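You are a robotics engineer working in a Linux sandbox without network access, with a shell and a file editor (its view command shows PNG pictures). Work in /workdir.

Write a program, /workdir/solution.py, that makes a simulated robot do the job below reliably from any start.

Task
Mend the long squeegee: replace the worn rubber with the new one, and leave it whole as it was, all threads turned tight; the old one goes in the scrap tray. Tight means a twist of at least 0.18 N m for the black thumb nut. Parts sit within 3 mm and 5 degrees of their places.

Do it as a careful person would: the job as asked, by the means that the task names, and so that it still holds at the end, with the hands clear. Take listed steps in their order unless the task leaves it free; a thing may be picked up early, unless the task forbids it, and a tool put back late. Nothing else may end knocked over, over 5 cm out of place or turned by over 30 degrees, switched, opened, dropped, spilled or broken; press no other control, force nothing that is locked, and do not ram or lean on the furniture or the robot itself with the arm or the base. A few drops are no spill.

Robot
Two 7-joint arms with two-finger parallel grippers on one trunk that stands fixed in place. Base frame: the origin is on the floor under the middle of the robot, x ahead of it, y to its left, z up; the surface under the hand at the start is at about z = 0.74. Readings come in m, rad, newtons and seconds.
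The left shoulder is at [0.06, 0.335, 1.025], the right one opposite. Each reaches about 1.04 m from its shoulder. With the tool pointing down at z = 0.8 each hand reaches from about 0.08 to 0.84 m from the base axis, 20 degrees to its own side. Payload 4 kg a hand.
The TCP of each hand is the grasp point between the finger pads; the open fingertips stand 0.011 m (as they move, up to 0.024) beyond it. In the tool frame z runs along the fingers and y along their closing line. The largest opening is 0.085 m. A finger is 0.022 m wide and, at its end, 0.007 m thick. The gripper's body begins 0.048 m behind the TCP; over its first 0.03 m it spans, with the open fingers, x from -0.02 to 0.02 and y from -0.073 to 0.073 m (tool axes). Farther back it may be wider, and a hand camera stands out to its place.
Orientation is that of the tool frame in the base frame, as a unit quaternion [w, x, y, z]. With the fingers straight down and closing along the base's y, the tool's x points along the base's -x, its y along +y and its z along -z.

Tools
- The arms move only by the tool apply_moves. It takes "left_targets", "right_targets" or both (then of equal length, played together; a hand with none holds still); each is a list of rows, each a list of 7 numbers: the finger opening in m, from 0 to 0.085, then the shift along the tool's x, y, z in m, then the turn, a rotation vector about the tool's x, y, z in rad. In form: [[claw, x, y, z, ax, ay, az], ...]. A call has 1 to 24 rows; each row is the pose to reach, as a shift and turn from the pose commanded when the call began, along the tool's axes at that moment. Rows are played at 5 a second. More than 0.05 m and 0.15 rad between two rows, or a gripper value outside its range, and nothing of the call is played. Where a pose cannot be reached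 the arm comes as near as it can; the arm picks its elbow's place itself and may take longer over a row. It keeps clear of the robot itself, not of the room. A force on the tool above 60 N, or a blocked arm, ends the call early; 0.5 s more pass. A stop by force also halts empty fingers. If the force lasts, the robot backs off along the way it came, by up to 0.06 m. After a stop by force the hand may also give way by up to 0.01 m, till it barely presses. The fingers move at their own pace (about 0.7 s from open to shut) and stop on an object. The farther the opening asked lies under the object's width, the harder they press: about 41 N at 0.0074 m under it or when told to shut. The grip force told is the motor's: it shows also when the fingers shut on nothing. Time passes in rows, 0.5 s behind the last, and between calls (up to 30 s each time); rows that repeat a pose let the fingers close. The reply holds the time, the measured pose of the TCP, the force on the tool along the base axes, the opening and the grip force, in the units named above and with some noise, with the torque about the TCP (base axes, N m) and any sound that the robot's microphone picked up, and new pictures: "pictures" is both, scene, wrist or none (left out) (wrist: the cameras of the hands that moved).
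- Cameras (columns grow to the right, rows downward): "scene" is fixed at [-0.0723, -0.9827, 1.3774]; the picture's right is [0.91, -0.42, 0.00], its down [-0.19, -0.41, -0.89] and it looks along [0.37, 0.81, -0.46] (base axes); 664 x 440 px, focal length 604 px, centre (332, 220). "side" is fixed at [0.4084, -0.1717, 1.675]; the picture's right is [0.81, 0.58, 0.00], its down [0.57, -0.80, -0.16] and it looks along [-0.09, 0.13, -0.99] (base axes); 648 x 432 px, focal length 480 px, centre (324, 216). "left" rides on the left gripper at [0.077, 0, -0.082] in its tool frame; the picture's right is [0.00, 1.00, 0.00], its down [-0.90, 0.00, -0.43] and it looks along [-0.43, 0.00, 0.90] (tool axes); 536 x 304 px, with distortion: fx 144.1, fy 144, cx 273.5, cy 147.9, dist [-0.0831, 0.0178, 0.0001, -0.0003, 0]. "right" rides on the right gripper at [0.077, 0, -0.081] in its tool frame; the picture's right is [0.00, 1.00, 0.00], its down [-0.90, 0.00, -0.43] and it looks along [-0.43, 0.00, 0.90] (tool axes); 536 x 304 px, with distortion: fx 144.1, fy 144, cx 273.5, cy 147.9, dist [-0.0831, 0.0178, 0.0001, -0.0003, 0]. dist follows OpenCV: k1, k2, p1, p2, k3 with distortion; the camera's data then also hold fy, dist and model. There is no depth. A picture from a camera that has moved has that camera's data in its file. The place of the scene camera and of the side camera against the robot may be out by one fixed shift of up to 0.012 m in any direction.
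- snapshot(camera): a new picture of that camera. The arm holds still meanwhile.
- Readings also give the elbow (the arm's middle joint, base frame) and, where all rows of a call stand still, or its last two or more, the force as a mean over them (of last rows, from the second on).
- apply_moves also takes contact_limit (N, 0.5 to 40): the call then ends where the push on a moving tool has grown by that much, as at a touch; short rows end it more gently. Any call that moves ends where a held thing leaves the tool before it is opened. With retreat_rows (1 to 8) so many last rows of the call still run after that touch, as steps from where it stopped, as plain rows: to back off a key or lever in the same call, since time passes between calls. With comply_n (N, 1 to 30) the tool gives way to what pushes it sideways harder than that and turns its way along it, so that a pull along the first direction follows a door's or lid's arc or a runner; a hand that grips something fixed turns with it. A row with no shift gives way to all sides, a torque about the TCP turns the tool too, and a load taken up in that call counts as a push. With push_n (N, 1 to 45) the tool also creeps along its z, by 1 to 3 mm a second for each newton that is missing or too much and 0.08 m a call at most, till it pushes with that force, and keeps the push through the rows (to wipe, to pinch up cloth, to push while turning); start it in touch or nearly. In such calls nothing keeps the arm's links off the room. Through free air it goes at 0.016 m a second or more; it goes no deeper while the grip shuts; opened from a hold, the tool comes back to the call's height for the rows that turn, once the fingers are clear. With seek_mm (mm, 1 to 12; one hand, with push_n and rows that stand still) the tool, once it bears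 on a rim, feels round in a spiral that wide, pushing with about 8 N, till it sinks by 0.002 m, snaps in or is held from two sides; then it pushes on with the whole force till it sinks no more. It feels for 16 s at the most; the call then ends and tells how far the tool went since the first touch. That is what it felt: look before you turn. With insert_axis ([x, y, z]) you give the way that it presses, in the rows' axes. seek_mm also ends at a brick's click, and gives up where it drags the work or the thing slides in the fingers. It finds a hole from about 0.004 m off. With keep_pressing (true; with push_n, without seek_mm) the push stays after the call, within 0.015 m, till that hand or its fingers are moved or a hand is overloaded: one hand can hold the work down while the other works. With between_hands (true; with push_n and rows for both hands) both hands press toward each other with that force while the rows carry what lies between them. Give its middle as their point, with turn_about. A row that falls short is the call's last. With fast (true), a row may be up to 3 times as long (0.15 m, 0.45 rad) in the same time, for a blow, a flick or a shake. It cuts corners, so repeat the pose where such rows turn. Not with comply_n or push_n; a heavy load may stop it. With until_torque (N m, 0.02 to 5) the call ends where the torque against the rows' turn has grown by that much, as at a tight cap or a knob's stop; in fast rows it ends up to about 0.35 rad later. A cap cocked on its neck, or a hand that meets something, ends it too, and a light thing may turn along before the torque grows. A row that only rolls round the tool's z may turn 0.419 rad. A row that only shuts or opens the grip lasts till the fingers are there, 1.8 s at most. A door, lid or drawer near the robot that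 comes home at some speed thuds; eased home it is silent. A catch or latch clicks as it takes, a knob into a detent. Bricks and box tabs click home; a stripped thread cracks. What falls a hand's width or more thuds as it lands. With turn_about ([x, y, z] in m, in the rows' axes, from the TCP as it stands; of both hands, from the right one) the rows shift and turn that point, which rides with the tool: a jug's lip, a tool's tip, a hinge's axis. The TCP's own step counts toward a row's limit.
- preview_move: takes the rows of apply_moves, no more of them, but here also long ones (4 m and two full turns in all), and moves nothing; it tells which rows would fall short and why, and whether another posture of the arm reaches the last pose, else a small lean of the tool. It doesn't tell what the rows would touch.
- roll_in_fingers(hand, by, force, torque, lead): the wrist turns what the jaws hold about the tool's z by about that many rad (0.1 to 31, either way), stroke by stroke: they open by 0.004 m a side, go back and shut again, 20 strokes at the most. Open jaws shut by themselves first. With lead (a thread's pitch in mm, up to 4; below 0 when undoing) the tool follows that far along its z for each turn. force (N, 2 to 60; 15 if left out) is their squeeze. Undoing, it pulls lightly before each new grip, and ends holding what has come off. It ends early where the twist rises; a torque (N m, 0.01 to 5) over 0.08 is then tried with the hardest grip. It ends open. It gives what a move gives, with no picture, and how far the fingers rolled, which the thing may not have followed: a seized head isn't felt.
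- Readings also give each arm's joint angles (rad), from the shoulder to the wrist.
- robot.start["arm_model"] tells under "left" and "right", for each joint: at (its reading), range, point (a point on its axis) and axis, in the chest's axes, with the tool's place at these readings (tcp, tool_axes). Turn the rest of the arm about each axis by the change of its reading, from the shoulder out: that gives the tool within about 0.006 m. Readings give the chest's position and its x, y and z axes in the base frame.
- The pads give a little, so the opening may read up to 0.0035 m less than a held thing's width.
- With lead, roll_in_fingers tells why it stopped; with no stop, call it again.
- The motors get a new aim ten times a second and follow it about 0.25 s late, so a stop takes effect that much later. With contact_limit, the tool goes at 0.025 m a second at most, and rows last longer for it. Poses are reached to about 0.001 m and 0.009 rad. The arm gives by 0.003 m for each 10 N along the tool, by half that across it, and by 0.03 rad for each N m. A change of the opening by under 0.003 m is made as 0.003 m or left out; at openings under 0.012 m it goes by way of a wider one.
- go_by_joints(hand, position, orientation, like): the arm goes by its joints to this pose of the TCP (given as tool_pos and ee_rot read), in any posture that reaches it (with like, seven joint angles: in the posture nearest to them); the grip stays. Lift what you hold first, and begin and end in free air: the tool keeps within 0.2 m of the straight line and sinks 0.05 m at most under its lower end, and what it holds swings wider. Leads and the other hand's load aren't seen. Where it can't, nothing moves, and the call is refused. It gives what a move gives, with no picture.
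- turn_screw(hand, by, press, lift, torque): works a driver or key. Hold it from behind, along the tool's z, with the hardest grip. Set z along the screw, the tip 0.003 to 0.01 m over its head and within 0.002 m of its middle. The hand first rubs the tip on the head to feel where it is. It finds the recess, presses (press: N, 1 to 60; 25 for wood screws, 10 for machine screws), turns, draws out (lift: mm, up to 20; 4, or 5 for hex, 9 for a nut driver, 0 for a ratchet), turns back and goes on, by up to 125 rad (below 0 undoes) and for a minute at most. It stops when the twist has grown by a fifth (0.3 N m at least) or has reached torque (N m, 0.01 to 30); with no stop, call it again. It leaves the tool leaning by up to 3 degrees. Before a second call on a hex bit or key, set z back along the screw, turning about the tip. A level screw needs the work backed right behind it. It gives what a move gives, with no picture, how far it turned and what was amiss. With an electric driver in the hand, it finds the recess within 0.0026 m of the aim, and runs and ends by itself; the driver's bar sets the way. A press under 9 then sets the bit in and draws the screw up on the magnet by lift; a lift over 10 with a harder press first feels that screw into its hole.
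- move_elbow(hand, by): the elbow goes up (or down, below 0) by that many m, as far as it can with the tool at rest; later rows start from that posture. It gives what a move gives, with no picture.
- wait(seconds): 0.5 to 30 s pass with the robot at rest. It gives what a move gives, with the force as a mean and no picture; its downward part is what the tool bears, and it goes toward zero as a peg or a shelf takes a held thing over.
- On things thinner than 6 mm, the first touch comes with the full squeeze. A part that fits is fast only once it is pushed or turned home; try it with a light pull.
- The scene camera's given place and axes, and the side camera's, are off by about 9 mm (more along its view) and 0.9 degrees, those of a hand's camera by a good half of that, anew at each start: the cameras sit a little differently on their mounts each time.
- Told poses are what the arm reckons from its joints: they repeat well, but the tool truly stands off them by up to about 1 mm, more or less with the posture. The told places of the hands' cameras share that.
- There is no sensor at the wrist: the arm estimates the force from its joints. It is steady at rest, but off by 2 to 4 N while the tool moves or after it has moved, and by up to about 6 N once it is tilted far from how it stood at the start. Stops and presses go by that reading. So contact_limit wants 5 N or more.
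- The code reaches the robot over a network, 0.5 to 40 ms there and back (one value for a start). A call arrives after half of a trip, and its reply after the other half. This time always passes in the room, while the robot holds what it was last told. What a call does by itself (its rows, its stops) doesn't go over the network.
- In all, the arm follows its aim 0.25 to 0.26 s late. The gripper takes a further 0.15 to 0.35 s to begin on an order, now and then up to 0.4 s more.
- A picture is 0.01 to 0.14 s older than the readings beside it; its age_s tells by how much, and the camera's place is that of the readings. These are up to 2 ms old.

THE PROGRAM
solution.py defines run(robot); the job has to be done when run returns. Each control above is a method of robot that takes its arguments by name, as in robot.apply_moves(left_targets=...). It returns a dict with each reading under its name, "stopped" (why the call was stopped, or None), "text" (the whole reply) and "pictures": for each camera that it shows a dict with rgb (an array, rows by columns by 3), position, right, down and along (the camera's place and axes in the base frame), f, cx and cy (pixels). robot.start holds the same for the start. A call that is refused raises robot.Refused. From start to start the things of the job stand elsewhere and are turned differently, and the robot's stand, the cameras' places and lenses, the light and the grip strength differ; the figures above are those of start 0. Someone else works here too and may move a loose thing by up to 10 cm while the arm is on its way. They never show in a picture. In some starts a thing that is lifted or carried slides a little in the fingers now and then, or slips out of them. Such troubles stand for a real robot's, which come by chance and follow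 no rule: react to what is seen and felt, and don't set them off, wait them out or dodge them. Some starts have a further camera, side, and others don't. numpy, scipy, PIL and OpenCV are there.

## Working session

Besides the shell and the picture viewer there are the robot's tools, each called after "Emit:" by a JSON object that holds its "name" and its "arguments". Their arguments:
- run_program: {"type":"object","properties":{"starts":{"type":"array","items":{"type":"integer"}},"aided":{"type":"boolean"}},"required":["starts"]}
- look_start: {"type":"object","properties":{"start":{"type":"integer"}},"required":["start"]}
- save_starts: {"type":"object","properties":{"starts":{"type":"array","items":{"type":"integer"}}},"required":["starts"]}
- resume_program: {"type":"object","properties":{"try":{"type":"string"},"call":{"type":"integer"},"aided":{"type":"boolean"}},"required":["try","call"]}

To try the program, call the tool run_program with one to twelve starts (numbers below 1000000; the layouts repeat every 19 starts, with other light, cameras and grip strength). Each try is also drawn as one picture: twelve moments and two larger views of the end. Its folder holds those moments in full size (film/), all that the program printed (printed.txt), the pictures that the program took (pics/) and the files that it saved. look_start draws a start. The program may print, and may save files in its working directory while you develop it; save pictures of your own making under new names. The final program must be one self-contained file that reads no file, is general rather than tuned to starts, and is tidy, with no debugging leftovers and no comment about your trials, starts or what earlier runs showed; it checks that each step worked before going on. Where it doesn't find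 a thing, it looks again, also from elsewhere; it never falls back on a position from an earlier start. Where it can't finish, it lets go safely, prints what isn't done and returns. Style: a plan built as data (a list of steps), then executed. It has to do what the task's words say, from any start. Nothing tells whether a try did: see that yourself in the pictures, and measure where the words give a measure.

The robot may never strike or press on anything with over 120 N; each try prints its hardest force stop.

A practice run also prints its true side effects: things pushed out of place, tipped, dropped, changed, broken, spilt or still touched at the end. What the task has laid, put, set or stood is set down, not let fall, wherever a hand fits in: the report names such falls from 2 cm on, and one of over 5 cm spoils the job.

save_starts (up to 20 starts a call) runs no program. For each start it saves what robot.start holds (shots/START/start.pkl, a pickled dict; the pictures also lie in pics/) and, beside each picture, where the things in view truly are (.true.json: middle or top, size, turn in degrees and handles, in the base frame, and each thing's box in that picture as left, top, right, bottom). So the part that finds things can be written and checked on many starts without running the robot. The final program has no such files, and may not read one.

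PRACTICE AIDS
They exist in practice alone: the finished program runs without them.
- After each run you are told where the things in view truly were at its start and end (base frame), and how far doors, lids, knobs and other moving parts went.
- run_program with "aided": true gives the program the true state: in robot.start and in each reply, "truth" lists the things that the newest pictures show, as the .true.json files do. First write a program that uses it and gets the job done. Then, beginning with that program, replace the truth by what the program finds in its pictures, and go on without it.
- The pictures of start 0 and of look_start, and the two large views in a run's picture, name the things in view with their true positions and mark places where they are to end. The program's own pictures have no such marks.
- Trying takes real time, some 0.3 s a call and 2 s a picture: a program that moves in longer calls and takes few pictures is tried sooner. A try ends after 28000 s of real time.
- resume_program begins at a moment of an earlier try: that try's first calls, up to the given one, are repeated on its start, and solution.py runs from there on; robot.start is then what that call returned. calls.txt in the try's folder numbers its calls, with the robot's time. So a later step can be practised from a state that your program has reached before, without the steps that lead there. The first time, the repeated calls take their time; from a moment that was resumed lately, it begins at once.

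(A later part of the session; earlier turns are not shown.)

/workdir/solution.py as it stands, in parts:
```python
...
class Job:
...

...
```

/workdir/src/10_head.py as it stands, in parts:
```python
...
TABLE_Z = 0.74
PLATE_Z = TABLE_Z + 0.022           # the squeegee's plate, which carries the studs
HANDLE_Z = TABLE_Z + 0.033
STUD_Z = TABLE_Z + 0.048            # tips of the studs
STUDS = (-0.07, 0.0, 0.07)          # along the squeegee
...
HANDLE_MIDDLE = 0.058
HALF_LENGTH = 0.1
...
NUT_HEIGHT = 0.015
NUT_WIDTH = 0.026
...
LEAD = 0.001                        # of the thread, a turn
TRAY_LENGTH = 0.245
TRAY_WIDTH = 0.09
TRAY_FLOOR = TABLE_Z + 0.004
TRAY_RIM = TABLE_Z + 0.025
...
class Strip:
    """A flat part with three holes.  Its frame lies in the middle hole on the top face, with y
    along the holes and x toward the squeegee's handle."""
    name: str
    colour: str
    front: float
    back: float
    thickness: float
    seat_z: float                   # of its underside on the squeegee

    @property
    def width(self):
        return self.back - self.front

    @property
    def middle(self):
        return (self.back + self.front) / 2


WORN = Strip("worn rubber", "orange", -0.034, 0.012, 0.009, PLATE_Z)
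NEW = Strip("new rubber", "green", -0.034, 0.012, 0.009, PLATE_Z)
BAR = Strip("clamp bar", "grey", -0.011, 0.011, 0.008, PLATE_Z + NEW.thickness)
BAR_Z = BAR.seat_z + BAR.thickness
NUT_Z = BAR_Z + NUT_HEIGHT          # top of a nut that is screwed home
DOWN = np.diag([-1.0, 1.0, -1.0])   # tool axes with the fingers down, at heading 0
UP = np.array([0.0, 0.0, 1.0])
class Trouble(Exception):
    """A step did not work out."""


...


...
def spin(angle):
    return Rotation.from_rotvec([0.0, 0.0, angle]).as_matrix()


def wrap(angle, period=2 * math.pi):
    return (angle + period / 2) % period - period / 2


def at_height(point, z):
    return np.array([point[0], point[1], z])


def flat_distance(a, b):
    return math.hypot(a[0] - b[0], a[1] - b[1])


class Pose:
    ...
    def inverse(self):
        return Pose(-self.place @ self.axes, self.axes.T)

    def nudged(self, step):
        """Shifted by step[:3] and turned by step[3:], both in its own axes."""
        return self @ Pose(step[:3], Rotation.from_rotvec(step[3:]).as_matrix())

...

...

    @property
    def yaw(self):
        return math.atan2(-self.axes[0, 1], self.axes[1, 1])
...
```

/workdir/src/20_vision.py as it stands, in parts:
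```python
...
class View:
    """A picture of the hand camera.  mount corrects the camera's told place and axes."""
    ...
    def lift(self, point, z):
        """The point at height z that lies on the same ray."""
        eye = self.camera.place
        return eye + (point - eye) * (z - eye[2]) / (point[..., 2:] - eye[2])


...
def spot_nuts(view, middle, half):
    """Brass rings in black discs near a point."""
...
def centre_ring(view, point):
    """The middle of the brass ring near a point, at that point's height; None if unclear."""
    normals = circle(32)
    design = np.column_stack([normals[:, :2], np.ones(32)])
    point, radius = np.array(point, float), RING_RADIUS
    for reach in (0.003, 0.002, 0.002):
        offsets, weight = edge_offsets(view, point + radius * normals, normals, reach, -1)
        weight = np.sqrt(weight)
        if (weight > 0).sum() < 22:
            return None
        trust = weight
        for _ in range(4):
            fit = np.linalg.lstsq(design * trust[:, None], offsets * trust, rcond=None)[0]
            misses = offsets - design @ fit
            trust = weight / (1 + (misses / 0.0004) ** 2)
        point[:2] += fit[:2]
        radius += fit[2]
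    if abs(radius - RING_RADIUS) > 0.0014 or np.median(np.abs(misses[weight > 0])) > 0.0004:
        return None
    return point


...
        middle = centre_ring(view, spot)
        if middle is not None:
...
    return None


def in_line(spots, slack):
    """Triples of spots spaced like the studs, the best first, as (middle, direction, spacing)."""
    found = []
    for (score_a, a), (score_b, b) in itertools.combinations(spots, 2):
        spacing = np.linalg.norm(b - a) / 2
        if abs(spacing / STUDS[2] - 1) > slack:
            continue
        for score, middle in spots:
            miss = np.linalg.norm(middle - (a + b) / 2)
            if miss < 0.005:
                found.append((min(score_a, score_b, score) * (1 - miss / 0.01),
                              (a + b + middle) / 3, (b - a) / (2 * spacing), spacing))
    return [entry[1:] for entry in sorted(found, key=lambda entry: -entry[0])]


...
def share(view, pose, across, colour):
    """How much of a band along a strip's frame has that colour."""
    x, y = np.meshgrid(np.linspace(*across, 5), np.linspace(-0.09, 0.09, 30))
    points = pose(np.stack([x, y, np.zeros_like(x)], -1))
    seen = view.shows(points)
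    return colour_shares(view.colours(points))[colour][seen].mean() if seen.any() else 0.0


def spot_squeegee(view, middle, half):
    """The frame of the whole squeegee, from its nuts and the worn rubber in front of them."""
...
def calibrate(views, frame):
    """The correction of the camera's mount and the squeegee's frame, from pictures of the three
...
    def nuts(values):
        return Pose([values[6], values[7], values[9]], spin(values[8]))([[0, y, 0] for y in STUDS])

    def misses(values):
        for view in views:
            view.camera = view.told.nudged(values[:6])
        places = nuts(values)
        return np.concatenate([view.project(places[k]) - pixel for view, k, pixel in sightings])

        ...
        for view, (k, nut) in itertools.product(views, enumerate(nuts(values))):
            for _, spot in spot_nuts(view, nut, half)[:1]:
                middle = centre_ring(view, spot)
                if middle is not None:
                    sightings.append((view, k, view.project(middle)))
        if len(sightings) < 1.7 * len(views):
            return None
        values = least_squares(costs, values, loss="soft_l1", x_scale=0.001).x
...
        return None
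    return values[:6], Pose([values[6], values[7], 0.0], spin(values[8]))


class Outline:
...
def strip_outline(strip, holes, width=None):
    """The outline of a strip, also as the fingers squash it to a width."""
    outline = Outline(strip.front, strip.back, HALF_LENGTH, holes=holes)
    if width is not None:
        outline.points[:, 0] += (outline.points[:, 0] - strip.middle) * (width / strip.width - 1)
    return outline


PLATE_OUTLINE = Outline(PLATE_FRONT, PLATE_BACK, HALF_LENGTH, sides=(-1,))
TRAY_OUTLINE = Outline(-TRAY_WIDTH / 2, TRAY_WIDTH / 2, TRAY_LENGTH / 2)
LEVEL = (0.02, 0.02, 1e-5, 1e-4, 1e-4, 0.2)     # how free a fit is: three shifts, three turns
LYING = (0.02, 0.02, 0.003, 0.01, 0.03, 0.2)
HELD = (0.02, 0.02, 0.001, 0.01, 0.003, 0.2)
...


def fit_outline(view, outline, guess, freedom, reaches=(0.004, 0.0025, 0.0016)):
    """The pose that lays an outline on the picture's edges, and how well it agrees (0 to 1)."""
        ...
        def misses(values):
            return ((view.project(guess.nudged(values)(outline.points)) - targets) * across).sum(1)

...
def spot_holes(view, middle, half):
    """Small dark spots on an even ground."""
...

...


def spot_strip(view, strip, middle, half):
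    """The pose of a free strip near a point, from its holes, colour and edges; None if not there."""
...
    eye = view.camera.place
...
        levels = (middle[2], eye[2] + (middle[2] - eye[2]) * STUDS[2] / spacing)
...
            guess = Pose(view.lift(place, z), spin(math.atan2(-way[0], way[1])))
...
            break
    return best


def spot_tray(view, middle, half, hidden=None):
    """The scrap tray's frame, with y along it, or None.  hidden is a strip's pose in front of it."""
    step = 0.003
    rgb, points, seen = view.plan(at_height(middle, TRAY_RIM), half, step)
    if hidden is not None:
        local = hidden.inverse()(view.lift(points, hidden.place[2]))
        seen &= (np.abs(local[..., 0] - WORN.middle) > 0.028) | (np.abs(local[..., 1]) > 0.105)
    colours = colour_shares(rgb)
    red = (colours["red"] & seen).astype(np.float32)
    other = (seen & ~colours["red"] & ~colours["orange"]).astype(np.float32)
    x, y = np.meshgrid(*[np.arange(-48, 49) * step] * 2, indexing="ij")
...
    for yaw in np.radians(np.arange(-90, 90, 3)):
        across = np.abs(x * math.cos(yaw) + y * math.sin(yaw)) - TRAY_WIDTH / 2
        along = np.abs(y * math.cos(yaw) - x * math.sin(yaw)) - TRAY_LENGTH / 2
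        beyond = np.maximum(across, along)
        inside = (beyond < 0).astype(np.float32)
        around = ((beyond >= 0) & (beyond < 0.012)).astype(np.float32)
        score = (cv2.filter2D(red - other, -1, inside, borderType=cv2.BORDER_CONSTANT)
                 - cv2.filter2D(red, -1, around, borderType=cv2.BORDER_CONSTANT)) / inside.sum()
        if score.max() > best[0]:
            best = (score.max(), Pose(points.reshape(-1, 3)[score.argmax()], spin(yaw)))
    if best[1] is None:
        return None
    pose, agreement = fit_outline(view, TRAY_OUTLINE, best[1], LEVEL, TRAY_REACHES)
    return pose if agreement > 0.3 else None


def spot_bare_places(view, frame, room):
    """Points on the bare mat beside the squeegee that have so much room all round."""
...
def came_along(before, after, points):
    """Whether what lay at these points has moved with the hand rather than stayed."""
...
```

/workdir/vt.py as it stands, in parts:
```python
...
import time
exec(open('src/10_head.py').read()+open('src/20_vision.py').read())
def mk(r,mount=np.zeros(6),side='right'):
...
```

```bash
cd /workdir && python3 - <<'EOF'
s=open('src/20_vision.py').read()
a=s.index("def spot_strip"); b=s.index("def spot_tray")
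s=s[:a]+'''def fit_strip(view, strip, guess, freedom, holes=True, width=None):
    """A strip's pose near a guess, and how well edges and colour bear it out (0 to 1)."""
    pose, agreement = fit_outline(view, strip_outline(strip, holes, width), guess, freedom)
    return pose, agreement * share(view, pose, (strip.front + 0.004, strip.back - 0.004), strip.colour)


def spot_strip(view, strip, middle, half):
    """The pose of a free strip near a point, from its holes, colour and edges; None if not there."""
    best, best_score = None, 0.72
    eye = view.camera.place
    for place, along, spacing in in_line(spot_holes(view, middle, half), 0.2)[:15]:
        levels = (middle[2], eye[2] + (middle[2] - eye[2]) * STUDS[2] / spacing)
        for z, way in itertools.product(levels, (along, -along)):
            guess = Pose(view.lift(place, z), spin(math.atan2(-way[0], way[1])))
            if z > TABLE_Z and share(view, guess, (strip.front + 0.004, strip.back - 0.004), strip.colour) > 0.8:
                pose, score = fit_strip(view, strip, guess, LYING)
                if score > best_score:
                    best, best_score = pose, score
        if best_score > 0.85:
            break
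    return best


'''+s[b:]
s=s.replace("best = (0.1, None)","best = (0.2, None)")
open('src/20_vision.py','w').write(s)
EOF
cat > src/30_hand.py <<'EOF'


# ---------------------------------------------------------------- moving
FULL_OPENING = 0.085
HEADING_MIDDLE = math.radians(-120)     # of the range of headings that the wrist can turn through
HEADING_LOW = math.radians(-275)
HEADING_HIGH = math.radians(40)
STROKE = HEADING_HIGH - HEADING_LOW
ALONG = math.radians(-90)               # the heading that grips a strip across
WORK_POSTURE = [0.0, 0.5, -0.85, 1.55, 0.4, 1.35, 2.3]


def in_reach(heading):
    return HEADING_MIDDLE + wrap(heading - HEADING_MIDDLE)


def pointing_down(place, heading):
    return Pose(place, spin(heading) @ DOWN)


def grip_height(underside, width):
    """The TCP's height at which the fingertips stay just clear of what a part rests on."""
    return underside + 0.0015 + np.interp(width, (0.022, 0.044, FULL_OPENING), (0.0227, 0.021, 0.011))


class Hand:
    """One arm.  aim is the pose last commanded, from which the robot counts its rows."""

    def __init__(self, robot, side):
        self.robot, self.side, self.reply = robot, side, robot.start
        self.opening = min(self.width, FULL_OPENING)
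        self.aim = self.tool
        self.mount = np.zeros(6)

    def reading(self, name):
        return self.reply[f"{self.side}_{name}"]

    @property
    def tool(self):
        turn = Rotation.from_quat(np.roll(self.reading("ee_rot"), -1))
        return Pose(self.reading("tool_pos"), turn.as_matrix())

    @property
    def width(self):
        return self.reading("width")

    @property
    def z(self):
        return self.reading("tool_pos")[2]

    @property
    def heading(self):
        return in_reach(self.aim.yaw)

    def play(self, rows, **options):
        """Play rows; True if nothing stopped them."""
        rows = [[float(value) for value in row] for row in rows]
        self.reply = self.robot.apply_moves(**{f"{self.side}_targets": rows}, **options)
        self.opening = rows[-1][0]
        wanted = self.aim.nudged(rows[-1][1:])
        miss = wanted.step_to(self.tool)
        astray = np.linalg.norm(miss[:3]) > 0.004 or np.linalg.norm(miss[3:]) > 0.04
        stopped = bool(self.reply["stopped"])
        self.aim = self.tool if stopped or astray or "push_n" in options else wanted.nudged(0.3 * miss)
        return not stopped

    def go(self, goal, step=0.04, rest=0, **options):
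        """Go straight to a pose, turning the way that the wrist allows; True if nothing stopped it."""
        def numbers(pose):
            heading = in_reach(pose.yaw)
            lean = Rotation.from_matrix(spin(-heading) @ pose.axes @ DOWN).as_rotvec()
            return np.array([*pose.place, *lean, heading])

        start, end = numbers(self.aim), numbers(goal)
        count = math.ceil(max(np.linalg.norm((end - start)[:3]) / step,
                              np.linalg.norm((end - start)[3:]) / 0.125, 1))
        way = [Pose(v[:3], spin(v[6]) @ Rotation.from_rotvec(v[3:6]).as_matrix() @ DOWN)
               for v in np.linspace(start, end, count + 1)[1:]] + [goal] * rest
        for first in range(0, len(way), 22):
            rows = [[self.opening, *self.aim.step_to(pose)] for pose in way[first:first + 22]]
            if not self.play(rows, **options):
                return False
        if np.linalg.norm(self.tool.place - goal.place) > 0.008:
            raise Trouble(f"the {self.side} hand fell short of {np.round(goal.place, 3)}")
        return True

    def go_to_height(self, z, **options):
        return self.go(Pose(at_height(self.aim.place, z), self.aim.axes), **options)

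    def settle_at(self, goal):
        """Go to a pose and correct what is missed; True if nothing stopped it."""
        for _ in range(6):
            if not self.go(goal, rest=1):
                return False
            miss = goal.step_to(self.tool)
            if math.hypot(miss[0], miss[1]) < 0.0004 and abs(miss[5]) < 0.003:
                break
        return True

    def feel_down(self, goal, step=0.0015, limit=7):
        """Go slowly down to a pose; True if something was touched on the way."""
        return not self.go(goal, step=step, contact_limit=limit)

    def set_fingers(self, opening):
        self.play([[opening, 0, 0, 0, 0, 0, 0]])

    def roll(self, angle, rise=0.0, rate=0.41, **options):
        """Turn about the fingers, anticlockwise from above; True if nothing stopped it."""
        parts = np.linspace(0, 1, math.ceil(abs(angle) / rate) + 1)[1:]
        return self.play([[self.opening, 0, 0, -rise * k, 0, 0, -angle * k] for k in parts], **options)

    def mean_torque(self, count=4):
        """About the vertical, at rest."""
        torques = []
        for _ in range(count):
            self.reply = self.robot.wait(seconds=0.5)
            torques.append(self.reading("ft_torque")[2])
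        return float(np.mean(torques))

    def look(self):
        self.play([[self.opening, 0, 0, 0, 0, 0, 0]], pictures="wrist")
        return View(self.reply["pictures"][self.side], self.tool, self.width, self.mount)

    def take_posture(self, goal, joints):
        turn = np.roll(Rotation.from_matrix(goal.axes).as_quat(), 1)
        self.reply = self.robot.go_by_joints(hand=self.side, position=goal.place.tolist(),
                                             orientation=turn.tolist(), like=joints)
        self.aim = self.tool
EOF
python3 - <<'EOF'
h=open('/workdir/src/10_head.py').read()
h=h.replace('''    @property
    def yaw(self):''','''    def step_to(self, other):
        """The step that nudges this pose onto the other."""
        local = self.inverse() @ other
        return np.concatenate([local.place, Rotation.from_matrix(local.axes).as_rotvec()])

    def raised(self, height):
        return Pose(self.place + height * UP, self.axes)

    @property
    def yaw(self):''')
h=h.replace('''    """A step did not work out."""
''','''    """A step did not work out."""


class Lost(Trouble):
    """What the hand carried is no longer in it."""
''')
open('/workdir/src/10_head.py','w').write(h)
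EOF
cat > src/40_job.py <<'EOF'


# ---------------------------------------------------------------- the job
LEFT_REST = (0.36, 0.52, 1.0)
RIGHT_REST = (0.38, -0.2, 1.1)
FIRST_LOOKOUTS = ((0.45, 0.0, 1.03), (0.42, -0.15, 1.05), (0.42, 0.15, 1.05), (0.32, 0.0, 1.08))
# Lookouts in the squeegee's frame: x, y, z and heading in degrees.
LOOKOUTS = ((-0.06, 0.0, 0.97, 0), (-0.03, 0.13, 0.91, 0), (-0.03, -0.13, 0.91, 0), (0.04, 0.0, 0.88, 0),
            (-0.13, 0.08, 0.92, -90), (-0.13, -0.08, 0.92, -270), (-0.1, 0.0, 0.92, -180))
CALIBRATION_LOOKOUTS = ((0.02, -0.08, 0.85, 0), (0.02, 0.08, 0.85, 0), (0.03, 0.0, 0.83, 0),
                        (0.0, -0.03, 0.825, -90), (-0.03, 0.0, 0.83, -180), (0.0, 0.03, 0.825, -270),
                        (0.0, 0.0, 0.9, -270))
TRAVEL_Z = 0.83                     # of the empty hand
CARRY_Z = STUD_Z + 0.004            # of a carried part's underside
NUT_OPENING = 0.037
NUT_GRIP_Z = grip_height(BAR_Z, NUT_WIDTH) + 0.0005
THREAD_START_Z = STUD_Z - 0.003     # where a nut's underside rests before it is turned
TIGHT = 0.3                         # N m, with room above the 0.18 asked
TRIES = 5
# Where to try next when a hole misses its stud: x and y in mm, turn in degrees.
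STRIP_SEARCH = ((0, 0, 0), (0, 0, 0), (1.3, 0, 0), (-1.3, 0, 0), (0, 1.3, 0), (0, -1.3, 0), (0, 0, 0.7),
                (0, 0, -0.7), (1.3, 1.3, 0), (-1.3, 1.3, 0), (-1.3, -1.3, 0), (1.3, -1.3, 0))
NUT_SEARCH = ((0, 0), (0, 0), (1.3, 0), (-1.3, 0), (0, 1.3), (0, -1.3), (1.5, 1.5), (-1.5, 1.5),
              (-1.5, -1.5), (1.5, -1.5), (2.6, 0), (-2.6, 0), (0, 2.6), (0, -2.6))


class Job:
    def __init__(self, robot):
        self.left, self.hand = Hand(robot, "left"), Hand(robot, "right")
        self.frame = None           # the squeegee's, on the floor under its middle stud
        self.tray = None
        self.strips = {}            # where each free strip was last seen
        self.loose_nuts = []        # the same for the tops of the nuts laid aside
        self.held = None            # the pose in the tool of the top of what is held
        self.held_width = None
        self.way_back = None        # the tool's pose at which the held part could be set down

    # ------------------------------------------------------------ the hand, empty or not
    def check_grip(self):
        if self.held is not None and abs(self.hand.width - self.held_width) > 0.004:
            self.held = None
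            raise Lost("it slipped out of the fingers")

    def check_stop(self, free):
        """After a move that should have met nothing."""
        if not free:
            reason = self.hand.reply["stopped"]
            self.hand.set_fingers(self.hand.opening)
            self.check_grip()
            raise Trouble(f"the arm was stopped: {reason}")
        self.check_grip()

    def move(self, goal, **options):
        self.check_stop(self.hand.go(goal, **options))

    def rise(self, z, **options):
        if self.hand.z < z - 0.001:
            self.check_stop(self.hand.go_to_height(z, **options))

    def travel(self, goal):
        """Up, across and down, clear of all that is on the table."""
        level = TRAVEL_Z if self.held is None else self.carry_height()
        self.rise(level)
        self.move(goal.raised(max(0.0, level - goal.place[2])))
        if goal.place[2] < level:
            self.move(goal)

    def carry_height(self):
        return CARRY_Z + self.held.place[2] + self.held_thickness

    def look(self):
        view = self.hand.look()
        self.check_grip()
        return view

    def look_from(self, x, y, z, heading):
        self.travel(pointing_down(self.frame([x, y, z]), self.frame.yaw + math.radians(heading)))
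        return self.look()

    def search(self, name, spot):
        """Look for a thing from one lookout after another."""
        if self.held is None:
            self.rise(TRAVEL_Z)
            self.hand.set_fingers(FULL_OPENING)
        for lookout in LOOKOUTS:
            found = spot(self.look_from(*lookout))
            if found is not None:
                return found
        raise Trouble(f"the {name} is nowhere to be seen")

    def grasp(self, goal, width):
        """Go down round a part and shut; True if something of that width is in the fingers."""
        hand, opening = self.hand, self.hand.opening
        self.check_stop(hand.settle_at(Pose(at_height(goal.place, min(hand.z, goal.place[2] + 0.02)), goal.axes)))
        for _ in range(2):
            if not hand.feel_down(goal, step=0.004, limit=9):
                break
        if hand.z < goal.place[2] + 0.003:
            hand.settle_at(Pose(at_height(goal.place, max(goal.place[2], hand.z - 0.001)), goal.axes))
            hand.set_fingers(0.0)
            if abs(hand.width - width + 0.001) < 0.0035:
                return True
            hand.set_fingers(opening)
        self.rise(TRAVEL_Z)
        return False

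    def hold(self, top, thickness):
        self.held, self.held_thickness = self.hand.tool.inverse() @ top, thickness
        self.held_width = self.hand.width

    def release(self):
        self.held = None
        self.hand.set_fingers(self.held_width + 0.011)
        self.hand.go_to_height(self.hand.z + 0.02, step=0.01)

    def feel_down(self, goal, **options):
        touched = self.hand.feel_down(goal, **options)
        if touched:
            self.hand.set_fingers(self.hand.opening)
        self.check_grip()
        return touched

    def set_down(self, goal):
        """Lower the held part till it bears, which should be at goal; True if so, and it is let go."""
        self.feel_down(goal.raised(0.008), step=0.004, limit=8)
        for _ in range(3):
            self.feel_down(goal.raised(-0.004))
            if self.hand.z < goal.place[2] + 0.004:
                self.release()
                return True
        self.rise(self.carry_height())
        return False

    def let_go(self):
        """Leave nothing in the hand, and the hand clear."""
        hand = self.hand
        try:
            if self.held is not None and self.way_back is not None:
                self.travel(self.way_back.raised(0.015))
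            if self.held is not None:
                self.feel_down(Pose(at_height(hand.aim.place, grip_height(TABLE_Z, hand.width) - 0.003),
                                    hand.aim.axes))
        except Trouble as trouble:
            print("while letting go:", trouble)
        self.held = None
        hand.set_fingers(min(max(hand.width + 0.011, hand.opening), FULL_OPENING))
        hand.go_to_height(max(hand.z, 0.95))

    # ------------------------------------------------------------ getting ready
    def ready_arms(self):
        for hand in (self.left, self.hand):
            hand.go(pointing_down([0.38, hand.tool.place[1], 1.1], 0.0))
        self.left.go(pointing_down(LEFT_REST, 0.0))
        self.hand.take_posture(pointing_down(RIGHT_REST, 0.0), WORK_POSTURE)
        self.hand.set_fingers(FULL_OPENING)

    def find_squeegee(self):
        """Also finds how the hand's camera sits on its mount."""
        for lookout in FIRST_LOOKOUTS:
            self.move(pointing_down(lookout, 0.0))
            self.frame = spot_squeegee(self.look(), lookout, 0.3)
            if self.frame is None:
                continue
            views = [self.look_from(*lookout) for lookout in CALIBRATION_LOOKOUTS]
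            fit = calibrate(views, self.frame)
            if fit is not None:
                self.hand.mount, self.frame = fit
                return
            self.rise(1.0)
        raise Trouble("the squeegee is nowhere to be seen")

    def find_tray(self):
        self.tray = self.search("scrap tray", lambda view: spot_tray(
            view, self.frame([-0.08, 0, 0]), 0.35, None if self.held is None else view.tool @ self.held))

    def find_strip(self, strip):
        middle = self.frame([-0.05, 0, TABLE_Z + strip.thickness])
        self.strips[strip] = self.search(strip.name, lambda view: spot_strip(view, strip, middle, 0.33))

    # ------------------------------------------------------------ the squeegee's place
    def seat(self, strip):
        return self.frame.raised(strip.seat_z + strip.thickness)

    def stud(self, k, z):
        return self.frame([0.0, STUDS[k], z])

    def measure_squeegee(self, top):
        """Correct the frame by the strip that lies uppermost on the studs, or by the bare plate."""
        across = -0.04 if top is None else top.middle
        for y, z, heading in ((0.0, 0.825, -90), (0.0, 0.825, -270), (0.02, 0.85, -90)):
            view = self.look_from(across, y, z, heading)
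            if top is None:
                pose, score = fit_outline(view, PLATE_OUTLINE, self.frame.raised(PLATE_Z), LEVEL)
            else:
                pose, score = fit_outline(view, strip_outline(top, False), self.seat(top), LEVEL)
            if score > 0.75:
                self.frame = Pose(at_height(pose.place, 0.0), spin(pose.yaw))
                return
        raise Trouble(f"the {top.name if top else 'bare plate'} is not to be seen in its place")

    # ------------------------------------------------------------ strips
    def grip_on(self, strip, pose):
        """The tool's pose for holding a strip across its middle."""
        heading = in_reach(pose.yaw + ALONG)
        if not HEADING_LOW <= heading <= HEADING_HIGH:
            heading += math.pi
        middle = pose([strip.middle, 0, -strip.thickness])
        return pointing_down(at_height(middle, grip_height(middle[2], strip.width)), heading)

    def take_strip(self, strip, pose):
        if not self.grasp(self.grip_on(strip, pose), strip.width):
            return False
        self.hold(pose, strip.thickness)
        self.held = pointing_down(self.held.place * [1, 0, 1], 0) @ Pose([0, 0, 0], np.eye(3)) and self.held
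        return True

    def lift_off(self, strip):
        """Take a strip off the studs."""
        for _ in range(TRIES):
            self.hand.set_fingers(strip.width + 0.013)
            self.measure_squeegee(strip)
            if self.take_strip(strip, self.seat(strip)):
                self.way_back = None
                self.rise(self.carry_height(), step=0.003)
                return
        raise Trouble(f"the {strip.name} could not be gripped")

    def pick_up(self, strip):
        """Take a free strip, wherever it lies by now."""
        for _ in range(2 * TRIES):
            if strip not in self.strips:
                self.find_strip(strip)
            known = self.strips.pop(strip)
            self.rise(TRAVEL_Z)
            self.hand.set_fingers(strip.width + 0.014)
            self.travel(self.grip_on(strip, known).raised(0.04))
            view = self.look()
            pose, score = fit_strip(view, strip, known, LYING)
            if score < 0.75:
                pose = spot_strip(view, strip, known.place, 0.18)
                if pose is not None:
                    self.strips[strip] = pose
                continue
            self.strips[strip] = pose
            if self.take_strip(strip, pose):
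                self.way_back = self.hand.aim
                self.rise(self.carry_height(), step=0.01)
                return
        raise Trouble(f"the {strip.name} could not be picked up")

    def measure_held(self, strip):
        """See how the strip lies in the fingers."""
        view = self.look()
        best, best_score = None, 0.6
        for tilt, slide in itertools.product((0, 0.07, -0.07, 0.15, -0.15), (0, 6, -6, 12, -12, 18, -18, 24, -24)):
            guess = (view.tool @ self.held).nudged([0, slide / 1000, 0, tilt, 0, 0])
            pose, score = fit_strip(view, strip, guess, HELD, width=view.opening)
            if score > best_score:
                best, best_score = pose, score
            if best_score > 0.75:
                break
        if best is not None:
            self.held = view.tool.inverse() @ best
        return view

    def carry_strip(self, strip, first, deliver):
        """Take a strip by first and deliver it, picking it up again wherever it is lost."""
        for _ in range(TRIES):
            try:
                first(strip)
                deliver(strip)
                return
            except Lost as lost:
                print(f"the {strip.name}: {lost}")
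                self.strips.pop(strip, None)
                first = self.pick_up
        raise Trouble(f"the {strip.name} kept slipping")

    def lay_on_handle(self, strip):
        self.measure_held(strip)
        place = self.frame @ Pose([HANDLE_MIDDLE, 0, HANDLE_Z + strip.thickness], np.eye(3))
        goal = place @ self.held.inverse()
        self.move(Pose(at_height(goal.place, self.carry_height()), goal.axes))
        if not self.set_down(goal):
            raise Trouble("something lies on the handle")
        self.strips[strip] = place

    def lay_in_tray(self, strip):
        for _ in range(TRIES):
            tray = self.tray if math.cos(self.tray.yaw - (self.hand.aim @ self.held).yaw) > 0 \
                else self.tray.nudged([0, 0, 0, 0, 0, math.pi])
            place = tray @ Pose([-strip.middle, 0, TRAY_FLOOR + strip.thickness - TRAY_RIM], np.eye(3))
            goal = place @ self.held.inverse()
            self.move(Pose(at_height(goal.place, self.carry_height()), goal.axes))
            seen, score = fit_outline(self.measure_held(strip), TRAY_OUTLINE, tray, LEVEL, TRAY_REACHES)
            if score < 0.55:
                self.find_tray()
                continue
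            self.tray = seen
            place = seen @ tray.inverse() @ place
            goal = place @ self.held.inverse()
            self.move(Pose(at_height(goal.place, self.hand.z), goal.axes))
            if self.set_down(goal):
                self.strips[strip] = place
                return
        raise Trouble("no way into the scrap tray was found")

    def lay_on_studs(self, strip):
        hand = self.hand
        seat = self.seat(strip)
        if strip is BAR and abs(in_reach((seat @ self.held.inverse()).yaw) - ALONG) > 1:
            seat = seat.nudged([0, 0, 0, 0, 0, math.pi])
        clear = STUD_Z + 0.003 - strip.seat_z
        goal = seat @ self.held.inverse()
        self.move(Pose(at_height(goal.place, max(self.carry_height(), goal.place[2] + clear)), goal.axes))
        for x, y, turn in STRIP_SEARCH:
            self.measure_held(strip)
            goal = seat.nudged([x / 1000, y / 1000, 0, 0, 0, math.radians(turn)]) @ self.held.inverse()
            self.check_stop(hand.settle_at(goal.raised(clear)))
            if not self.feel_down(goal.raised(clear - 0.01), step=0.001, limit=8):
                for limit in (8, 12, 16):
                    self.feel_down(goal.raised(-0.002), limit=limit)
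                    if hand.z < goal.place[2] + 0.002:
                        self.release()
                        return
            print(f"the {strip.name} missed the studs at {hand.z - goal.place[2]:.4f}")
            self.rise(goal.place[2] + clear + 0.001, step=0.003)
        raise Trouble(f"the {strip.name} would not go over the studs")

    def take_off_bar(self):
        self.carry_strip(BAR, self.lift_off, self.lay_on_handle)

    def scrap_worn_rubber(self):
        self.carry_strip(WORN, self.lift_off, self.lay_in_tray)

    def fit_new_rubber(self):
        self.measure_squeegee(None)
        self.carry_strip(NEW, self.pick_up, self.lay_on_studs)

    def put_back_bar(self):
        self.measure_squeegee(NEW)
        self.carry_strip(BAR, self.pick_up, self.lay_on_studs)

    # ------------------------------------------------------------ nuts
    def nut_on_stud(self, k, heading):
        """Where the top of the nut that is screwed onto stud k is; the hand ends above it."""
        self.rise(TRAVEL_Z)
        self.hand.set_fingers(NUT_OPENING)
        for turn in (heading, ALONG, 2 * ALONG):
            self.travel(pointing_down(self.stud(k, 0.825), turn))
            top = nut_near(self.look(), self.stud(k, NUT_Z), 0.008)
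            if top is not None:
                self.travel(pointing_down(at_height(top, 0.825), heading))
                return top
        raise Trouble("no nut is to be seen on that stud")

    def regrip(self, place, heading):
        """Open, go back round the nut and shut on it again."""
        hand = self.hand
        hand.set_fingers(NUT_OPENING)
        hand.roll(heading - hand.heading)
        self.check_stop(hand.go(pointing_down(place, heading), rest=1))
        hand.set_fingers(0.0)
        if abs(hand.width - NUT_WIDTH) > 0.004:
            raise Trouble("the nut is not between the fingers")

    def unscrew(self, k):
        hand = self.hand
        top = self.nut_on_stud(k, HEADING_LOW)
        if not self.grasp(pointing_down(at_height(top, NUT_GRIP_Z), HEADING_LOW), NUT_WIDTH):
            raise Trouble("the nut could not be gripped")
        rise = LEAD * STROKE / (2 * math.pi)
        needed = math.ceil((THREAD_START_Z - BAR_Z + 0.0008) / rise)
        for stroke in range(needed + 2 * TRIES):
            if stroke:
                self.regrip(at_height(top, NUT_GRIP_Z + min(stroke, needed - 1) * rise), HEADING_LOW)
            hand.roll(STROKE, rise)
            if stroke + 1 >= needed and self.nut_comes_off(k):
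                return
        raise Trouble("the nut does not come off")

    def nut_comes_off(self, k):
        """Lift the nut a little and see whether the squeegee stays; if it does not, lower it again."""
        hand = self.hand
        before, low = hand.look(), hand.aim
        hand.go(low.raised(0.006), step=0.002)
        x, y = np.meshgrid(np.arange(-0.04, 0.05, 0.001), STUDS[k] + np.arange(-0.035, 0.035, 0.001))
        points = self.frame(np.stack([x, y, np.full_like(x, BAR.seat_z)], -1))
        if came_along(before, hand.look(), points):
            hand.go(low, step=0.002)
            return False
        self.hold(Pose(at_height(hand.tool.place, hand.z - low.place[2] + THREAD_START_Z + NUT_HEIGHT), np.eye(3)),
                  NUT_HEIGHT)
        self.way_back = None
        return True

    def lay_nut_aside(self):
        """Set the nut down on the nearest bare place."""
        hand = self.hand
        try:
            start, shunned = hand.tool.place, list(self.loose_nuts)
            self.rise(self.carry_height() + 0.006)
            self.move(pointing_down(hand.aim.place, self.frame.yaw))
            for lookout in (None,) + LOOKOUTS:
                view = self.look() if lookout is None else self.look_from(*lookout)
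                places = [place for place in spot_bare_places(view, self.frame, 0.036)
                          if all(flat_distance(place, other) > 0.046 for other in shunned)]
                if not places:
                    continue
                place = min(places, key=lambda place: flat_distance(place, start))
                top = Pose(at_height(place, TABLE_Z + NUT_HEIGHT), np.eye(3))
                goal = pointing_down(top.place + self.held.place[2] * UP, self.frame.yaw)
                self.move(Pose(at_height(place, self.carry_height() + 0.006), goal.axes))
                if self.set_down(goal):
                    self.loose_nuts.append(top.place)
                    return
                shunned.append(place)
            raise Trouble("there is no room for the nut")
        except Lost as lost:
            print(f"a nut: {lost}")
            self.loose_nuts.append(self.find_nut())

    def find_nut(self):
        """A loose nut other than those whose places are known."""
        def spot(view):
            for _, top in spot_nuts(view, self.frame([-0.05, 0, TABLE_Z + NUT_HEIGHT]), 0.3):
                on_stud = any(flat_distance(view.lift(top, NUT_Z), self.stud(k, 0)) < 0.008 for k in range(3))
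                known = any(flat_distance(top, other) < 0.012 for other in self.loose_nuts)
                if not on_stud and not known and self.frame.inverse()(top)[0] < 0.12:
                    return top
            return None

        return self.search("nut", spot)

    def pick_up_nut(self):
        hand = self.hand
        known = self.loose_nuts.pop() if self.loose_nuts else None
        for _ in range(2 * TRIES):
            if known is None:
                known = self.find_nut()
            self.rise(TRAVEL_Z)
            hand.set_fingers(NUT_OPENING + 0.003)
            grip_z = grip_height(known[2] - NUT_HEIGHT, NUT_WIDTH)
            self.travel(pointing_down(at_height(known, grip_z + 0.03), HEADING_HIGH))
            known = nut_near(self.look(), known, 0.02)
            if known is not None and self.grasp(pointing_down(at_height(known, grip_z), HEADING_HIGH), NUT_WIDTH):
                view = hand.look()
                top = nut_near(view, at_height(hand.tool.place, known[2]), 0.005)
                self.hold(Pose(known if top is None else top, np.eye(3)), NUT_HEIGHT)
                self.way_back = hand.aim
                return
        raise Trouble("the nut could not be picked up")

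    def set_nut_on_stud(self, k):
        """Lower the held nut over the stud's tip, down to where the thread starts."""
        hand = self.hand
        self.rise(self.carry_height() + 0.006, step=0.01)
        self.move(pointing_down(self.stud(k, hand.aim.place[2]), HEADING_HIGH))
        for x, y in NUT_SEARCH:
            view = self.look()
            top = nut_near(view, view.tool(self.held.place), 0.008)
            if top is not None:
                self.held = view.tool.inverse() @ Pose(top, np.eye(3))
            seated = self.stud(k, THREAD_START_Z + NUT_HEIGHT) + [x / 1000, y / 1000, 0]
            goal = pointing_down(seated - spin(HEADING_HIGH) @ DOWN @ self.held.place, HEADING_HIGH)
            self.check_stop(hand.settle_at(goal.raised(0.006)))
            self.feel_down(goal.raised(-0.002), step=0.001, limit=6)
            print(f"nut {k} rests {hand.z - goal.place[2]:.4f}", np.round(self.held.place * 1000, 1))
            if hand.z < goal.place[2] + 0.0016:
                return
            self.rise(goal.place[2] + 0.007, step=0.003)
        raise Trouble("the nut would not go over its stud")

    def start_nut(self, k):
        self.measure_squeegee(BAR)
        for _ in range(TRIES):
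            try:
                self.pick_up_nut()
                self.set_nut_on_stud(k)
                return
            except Lost as lost:
                print(f"a nut: {lost}")
        raise Trouble("the nut kept slipping")

    def screw_down(self, k):
        """Turn the nut that the hand has set on its stud down to just above the bar."""
        hand = self.hand
        self.held = None
        sink = LEAD * STROKE / (2 * math.pi)
        for stroke in range(int((THREAD_START_Z - BAR_Z - 0.0005) / sink)):
            if stroke:
                self.regrip(self.stud(k, NUT_GRIP_Z + THREAD_START_Z - BAR_Z - stroke * sink), HEADING_HIGH)
            z = hand.z
            if stroke < 2:
                free = hand.roll(-STROKE, push_n=6)
            else:
                free = hand.roll(-STROKE, -sink)
            print(f"stroke {stroke} {free} z {z:.4f} {hand.z:.4f} T {hand.reading('ft_torque')[2]}")
        self.turn_tight(self.stud(k, NUT_GRIP_Z + 0.001), math.radians(30))

    def turn_tight(self, place, step):
        """Turn the gripped nut on by steps till the twist that it bears is enough."""
        hand = self.hand
        last = None
        for _ in range(80):
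            if hand.heading - step < HEADING_LOW:
                self.regrip(place, HEADING_HIGH)
                last = None
            elif hand.opening > 0:
                hand.set_fingers(0.0)
            free = hand.roll(-step, rate=0.1, until_torque=0.25)
            torque = hand.reading("ft_torque")[2]
            print(f"   turn h {math.degrees(hand.heading):.0f} {free} T {torque}")
            if free and last is not None and torque < last + 0.12 and step > 0.2:
                last = torque
                continue
            twist = hand.mean_torque()
            hand.set_fingers(NUT_OPENING)
            last = hand.mean_torque()
            twist -= last
            print(f"   twist {twist:.2f} free {last:.2f}")
            if twist >= TIGHT:
                self.rise(0.825, step=0.01)
                return
            step = math.radians(7 if twist > 0.1 else 30)
        raise Trouble("the nut does not get tight")

    def check_tight(self, k):
        top = self.nut_on_stud(k, ALONG)
        place = at_height(top, NUT_GRIP_Z)
        if not self.grasp(pointing_down(place, ALONG), NUT_WIDTH):
            raise Trouble("the nut could not be gripped")
        self.turn_tight(place, math.radians(4))

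    # ------------------------------------------------------------ the end
    def check_work(self):
        self.hand.set_fingers(FULL_OPENING)
        self.measure_squeegee(NEW)
        self.find_tray()
        self.find_strip(WORN)
        corners = [[x, y, 0] for x in (WORN.front, WORN.back) for y in (-HALF_LENGTH, HALF_LENGTH)]
        corners = self.tray.inverse()(self.strips[WORN](corners))
        if np.any(np.abs(corners[:, :2]) > [TRAY_WIDTH / 2, TRAY_LENGTH / 2]):
            raise Trouble("the worn rubber is not inside the scrap tray")

    def stand_clear(self):
        self.travel(pointing_down(RIGHT_REST, 0.0))


def make_plan():
    """The steps, as (what it does, method of Job, its arguments)."""
    plan = [("get the arms ready", Job.ready_arms, ()),
            ("find the squeegee", Job.find_squeegee, ()),
            ("find the new rubber", Job.find_strip, (NEW,)),
            ("find the scrap tray", Job.find_tray, ())]
    for k in (0, 1, 2):
        plan += [(f"unscrew nut {k + 1}", Job.unscrew, (k,)),
                 (f"lay nut {k + 1} aside", Job.lay_nut_aside, ())]
    plan += [("take off the clamp bar", Job.take_off_bar, ()),
             ("put the worn rubber in the scrap tray", Job.scrap_worn_rubber, ()),
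             ("fit the new rubber", Job.fit_new_rubber, ()),
             ("put back the clamp bar", Job.put_back_bar, ())]
    for k in (2, 1, 0):
        plan += [(f"set nut {k + 1} on its stud", Job.start_nut, (k,)),
                 (f"screw nut {k + 1} tight", Job.screw_down, (k,))]
    plan += [(f"check that nut {k + 1} is still tight", Job.check_tight, (k,)) for k in (2, 1, 0)]
    plan += [("look the work over", Job.check_work, ()),
             ("take the hand clear", Job.stand_clear, ())]
    return plan


def run(robot):
    job, plan = Job(robot), make_plan()
    for index, (what, method, arguments) in enumerate(plan):
        try:
            method(job, *arguments)
        except (Trouble, robot.Refused) as trouble:
            print(f"Could not {what}: {trouble}.")
            print("Not done:", "; ".join(step[0] for step in plan[index:]))
            job.let_go()
            return
        print("done:", what)
EOF
python3 - <<'EOF'
s=open('/workdir/src/20_vision.py').read()
s=s.replace('''def in_line(spots, slack):''','''def nut_near(view, point, half):
    """The middle of the top of the nut nearest to a point at that height, or None."""
    for _, spot in sorted(spot_nuts(view, point, half), key=lambda entry: flat_distance(entry[1], point)):
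        middle = centre_ring(view, spot)
        if middle is not None:
            return middle
    return None


def in_line(spots, slack):''')
s=s.replace('''    nuts taken at several headings.  Also gives the typical miss in pixels."""''','''    nuts taken at several headings; None if they don't agree."""''')
s=s.replace('''            raise Trouble("the nuts showed in too few pictures")
''','''            return None
''')
s=s.replace('''        miss = np.median(np.abs(misses(values)))
    return values[:6], Pose([values[6], values[7], 0.0], spin(values[8])), miss''','''    if np.median(np.abs(misses(values))) > 0.6:
        return None
    return values[:6], Pose([values[6], values[7], 0.0], spin(values[8]))''')
s=s.replace("HELD = (0.02, 0.02, 0.001, 0.01, 0.003, 0.2)\n","HELD = (0.02, 0.02, 0.001, 0.01, 0.003, 0.2)\nTRAY_REACHES = (0.006, 0.004, 0.003)\n")
s=s.replace("LEVEL, (0.006, 0.004, 0.003))","LEVEL, TRAY_REACHES)")
open('/workdir/src/20_vision.py','w').write(s)
j=open('/workdir/src/40_job.py').read()
j=j.replace("        self.held = pointing_down(self.held.place * [1, 0, 1], 0) @ Pose([0, 0, 0], np.eye(3)) and self.held\n","")
j=j.replace("        self.held_width = None\n","        self.held_width = self.held_thickness = None\n")
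open('/workdir/src/40_job.py','w').write(j)
EOF
cat > src/90_debug.py <<'EOF'


# ---------------------------------------------------------------- debug (not in the final file)
import pickle as _pickle, builtins as _b, traceback as _tb
_real_run = run
_LOG = []
_CLOCK = [0, 0]


def print(*a, **k):
    _b.print(f"[{_CLOCK[0]} {_CLOCK[1]:.0f}s]", *a, **k)
    _LOG.append(("print", " ".join(map(str, a)), None, _CLOCK[0]))


class _Spy:
    def __init__(self, robot):
        self._r, self.start, self.Refused = robot, robot.start, robot.Refused

    def __getattr__(self, name):
        def call(**kw):
            import sys
            r = getattr(self._r, name)(**kw)
            _CLOCK[0] += 1
            _CLOCK[1] = r.get("clock", _CLOCK[1])
            f, names = sys._getframe(1), []
            while f and f.f_code.co_name != "run":
                names.append(f.f_code.co_name); f = f.f_back
            keep = {k: v for k, v in r.items() if k not in ("text", "pictures")}
            keep["stack"] = names
            keep["pictures"] = {c: {**p, "rgb": cv2.imencode(".png", np.asarray(p["rgb"]))[1].tobytes()} for c, p in (r.get("pictures") or {}).items()}
            _LOG.append((name, kw, keep, _CLOCK[0]))
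            extra = [k for k in r if not k.startswith(("left_", "right_", "clock", "chest", "right joints", "left joints", "stopped", "text", "pictures", "truth"))]
            if (r.get("stopped") and not ("contact_limit" in kw or "until_torque" in kw)) or extra:
                print("   !", name, names[2:5], r.get("stopped"), [(k, r[k]) for k in extra])
            return r
        return call


def run(robot):
    try:
        _real_run(_Spy(robot))
    except Exception:
        _b.print(_tb.format_exc())
    finally:
        _pickle.dump(_LOG, open("log.pkl", "wb"))
        _b.print("." * 1900)
        _b.print([e[1][:150] for e in _LOG if e[0] == "print" and not e[1].startswith("Not done")][-1:])
EOF
cat > build.sh <<'EOF'
#!/bin/sh
cd /workdir
if [ "$1" = final ]; then cat src/10_head.py src/20_vision.py src/30_hand.py src/40_job.py > solution.py
else cat src/10_head.py src/20_vision.py src/30_hand.py src/40_job.py src/90_debug.py $1 > solution.py; fi
python3 -c "import ast;ast.parse(open('solution.py').read())" && python3 -m pyflakes solution.py 2>/dev/null; wc -l solution.py
EOF
chmod +x build.sh; ./build.sh; python3 -c "import solution; print(len(solution.make_plan()), solution.NUT_GRIP_Z)"
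```

```text
1277 solution.py
25 0.803390909090909
```

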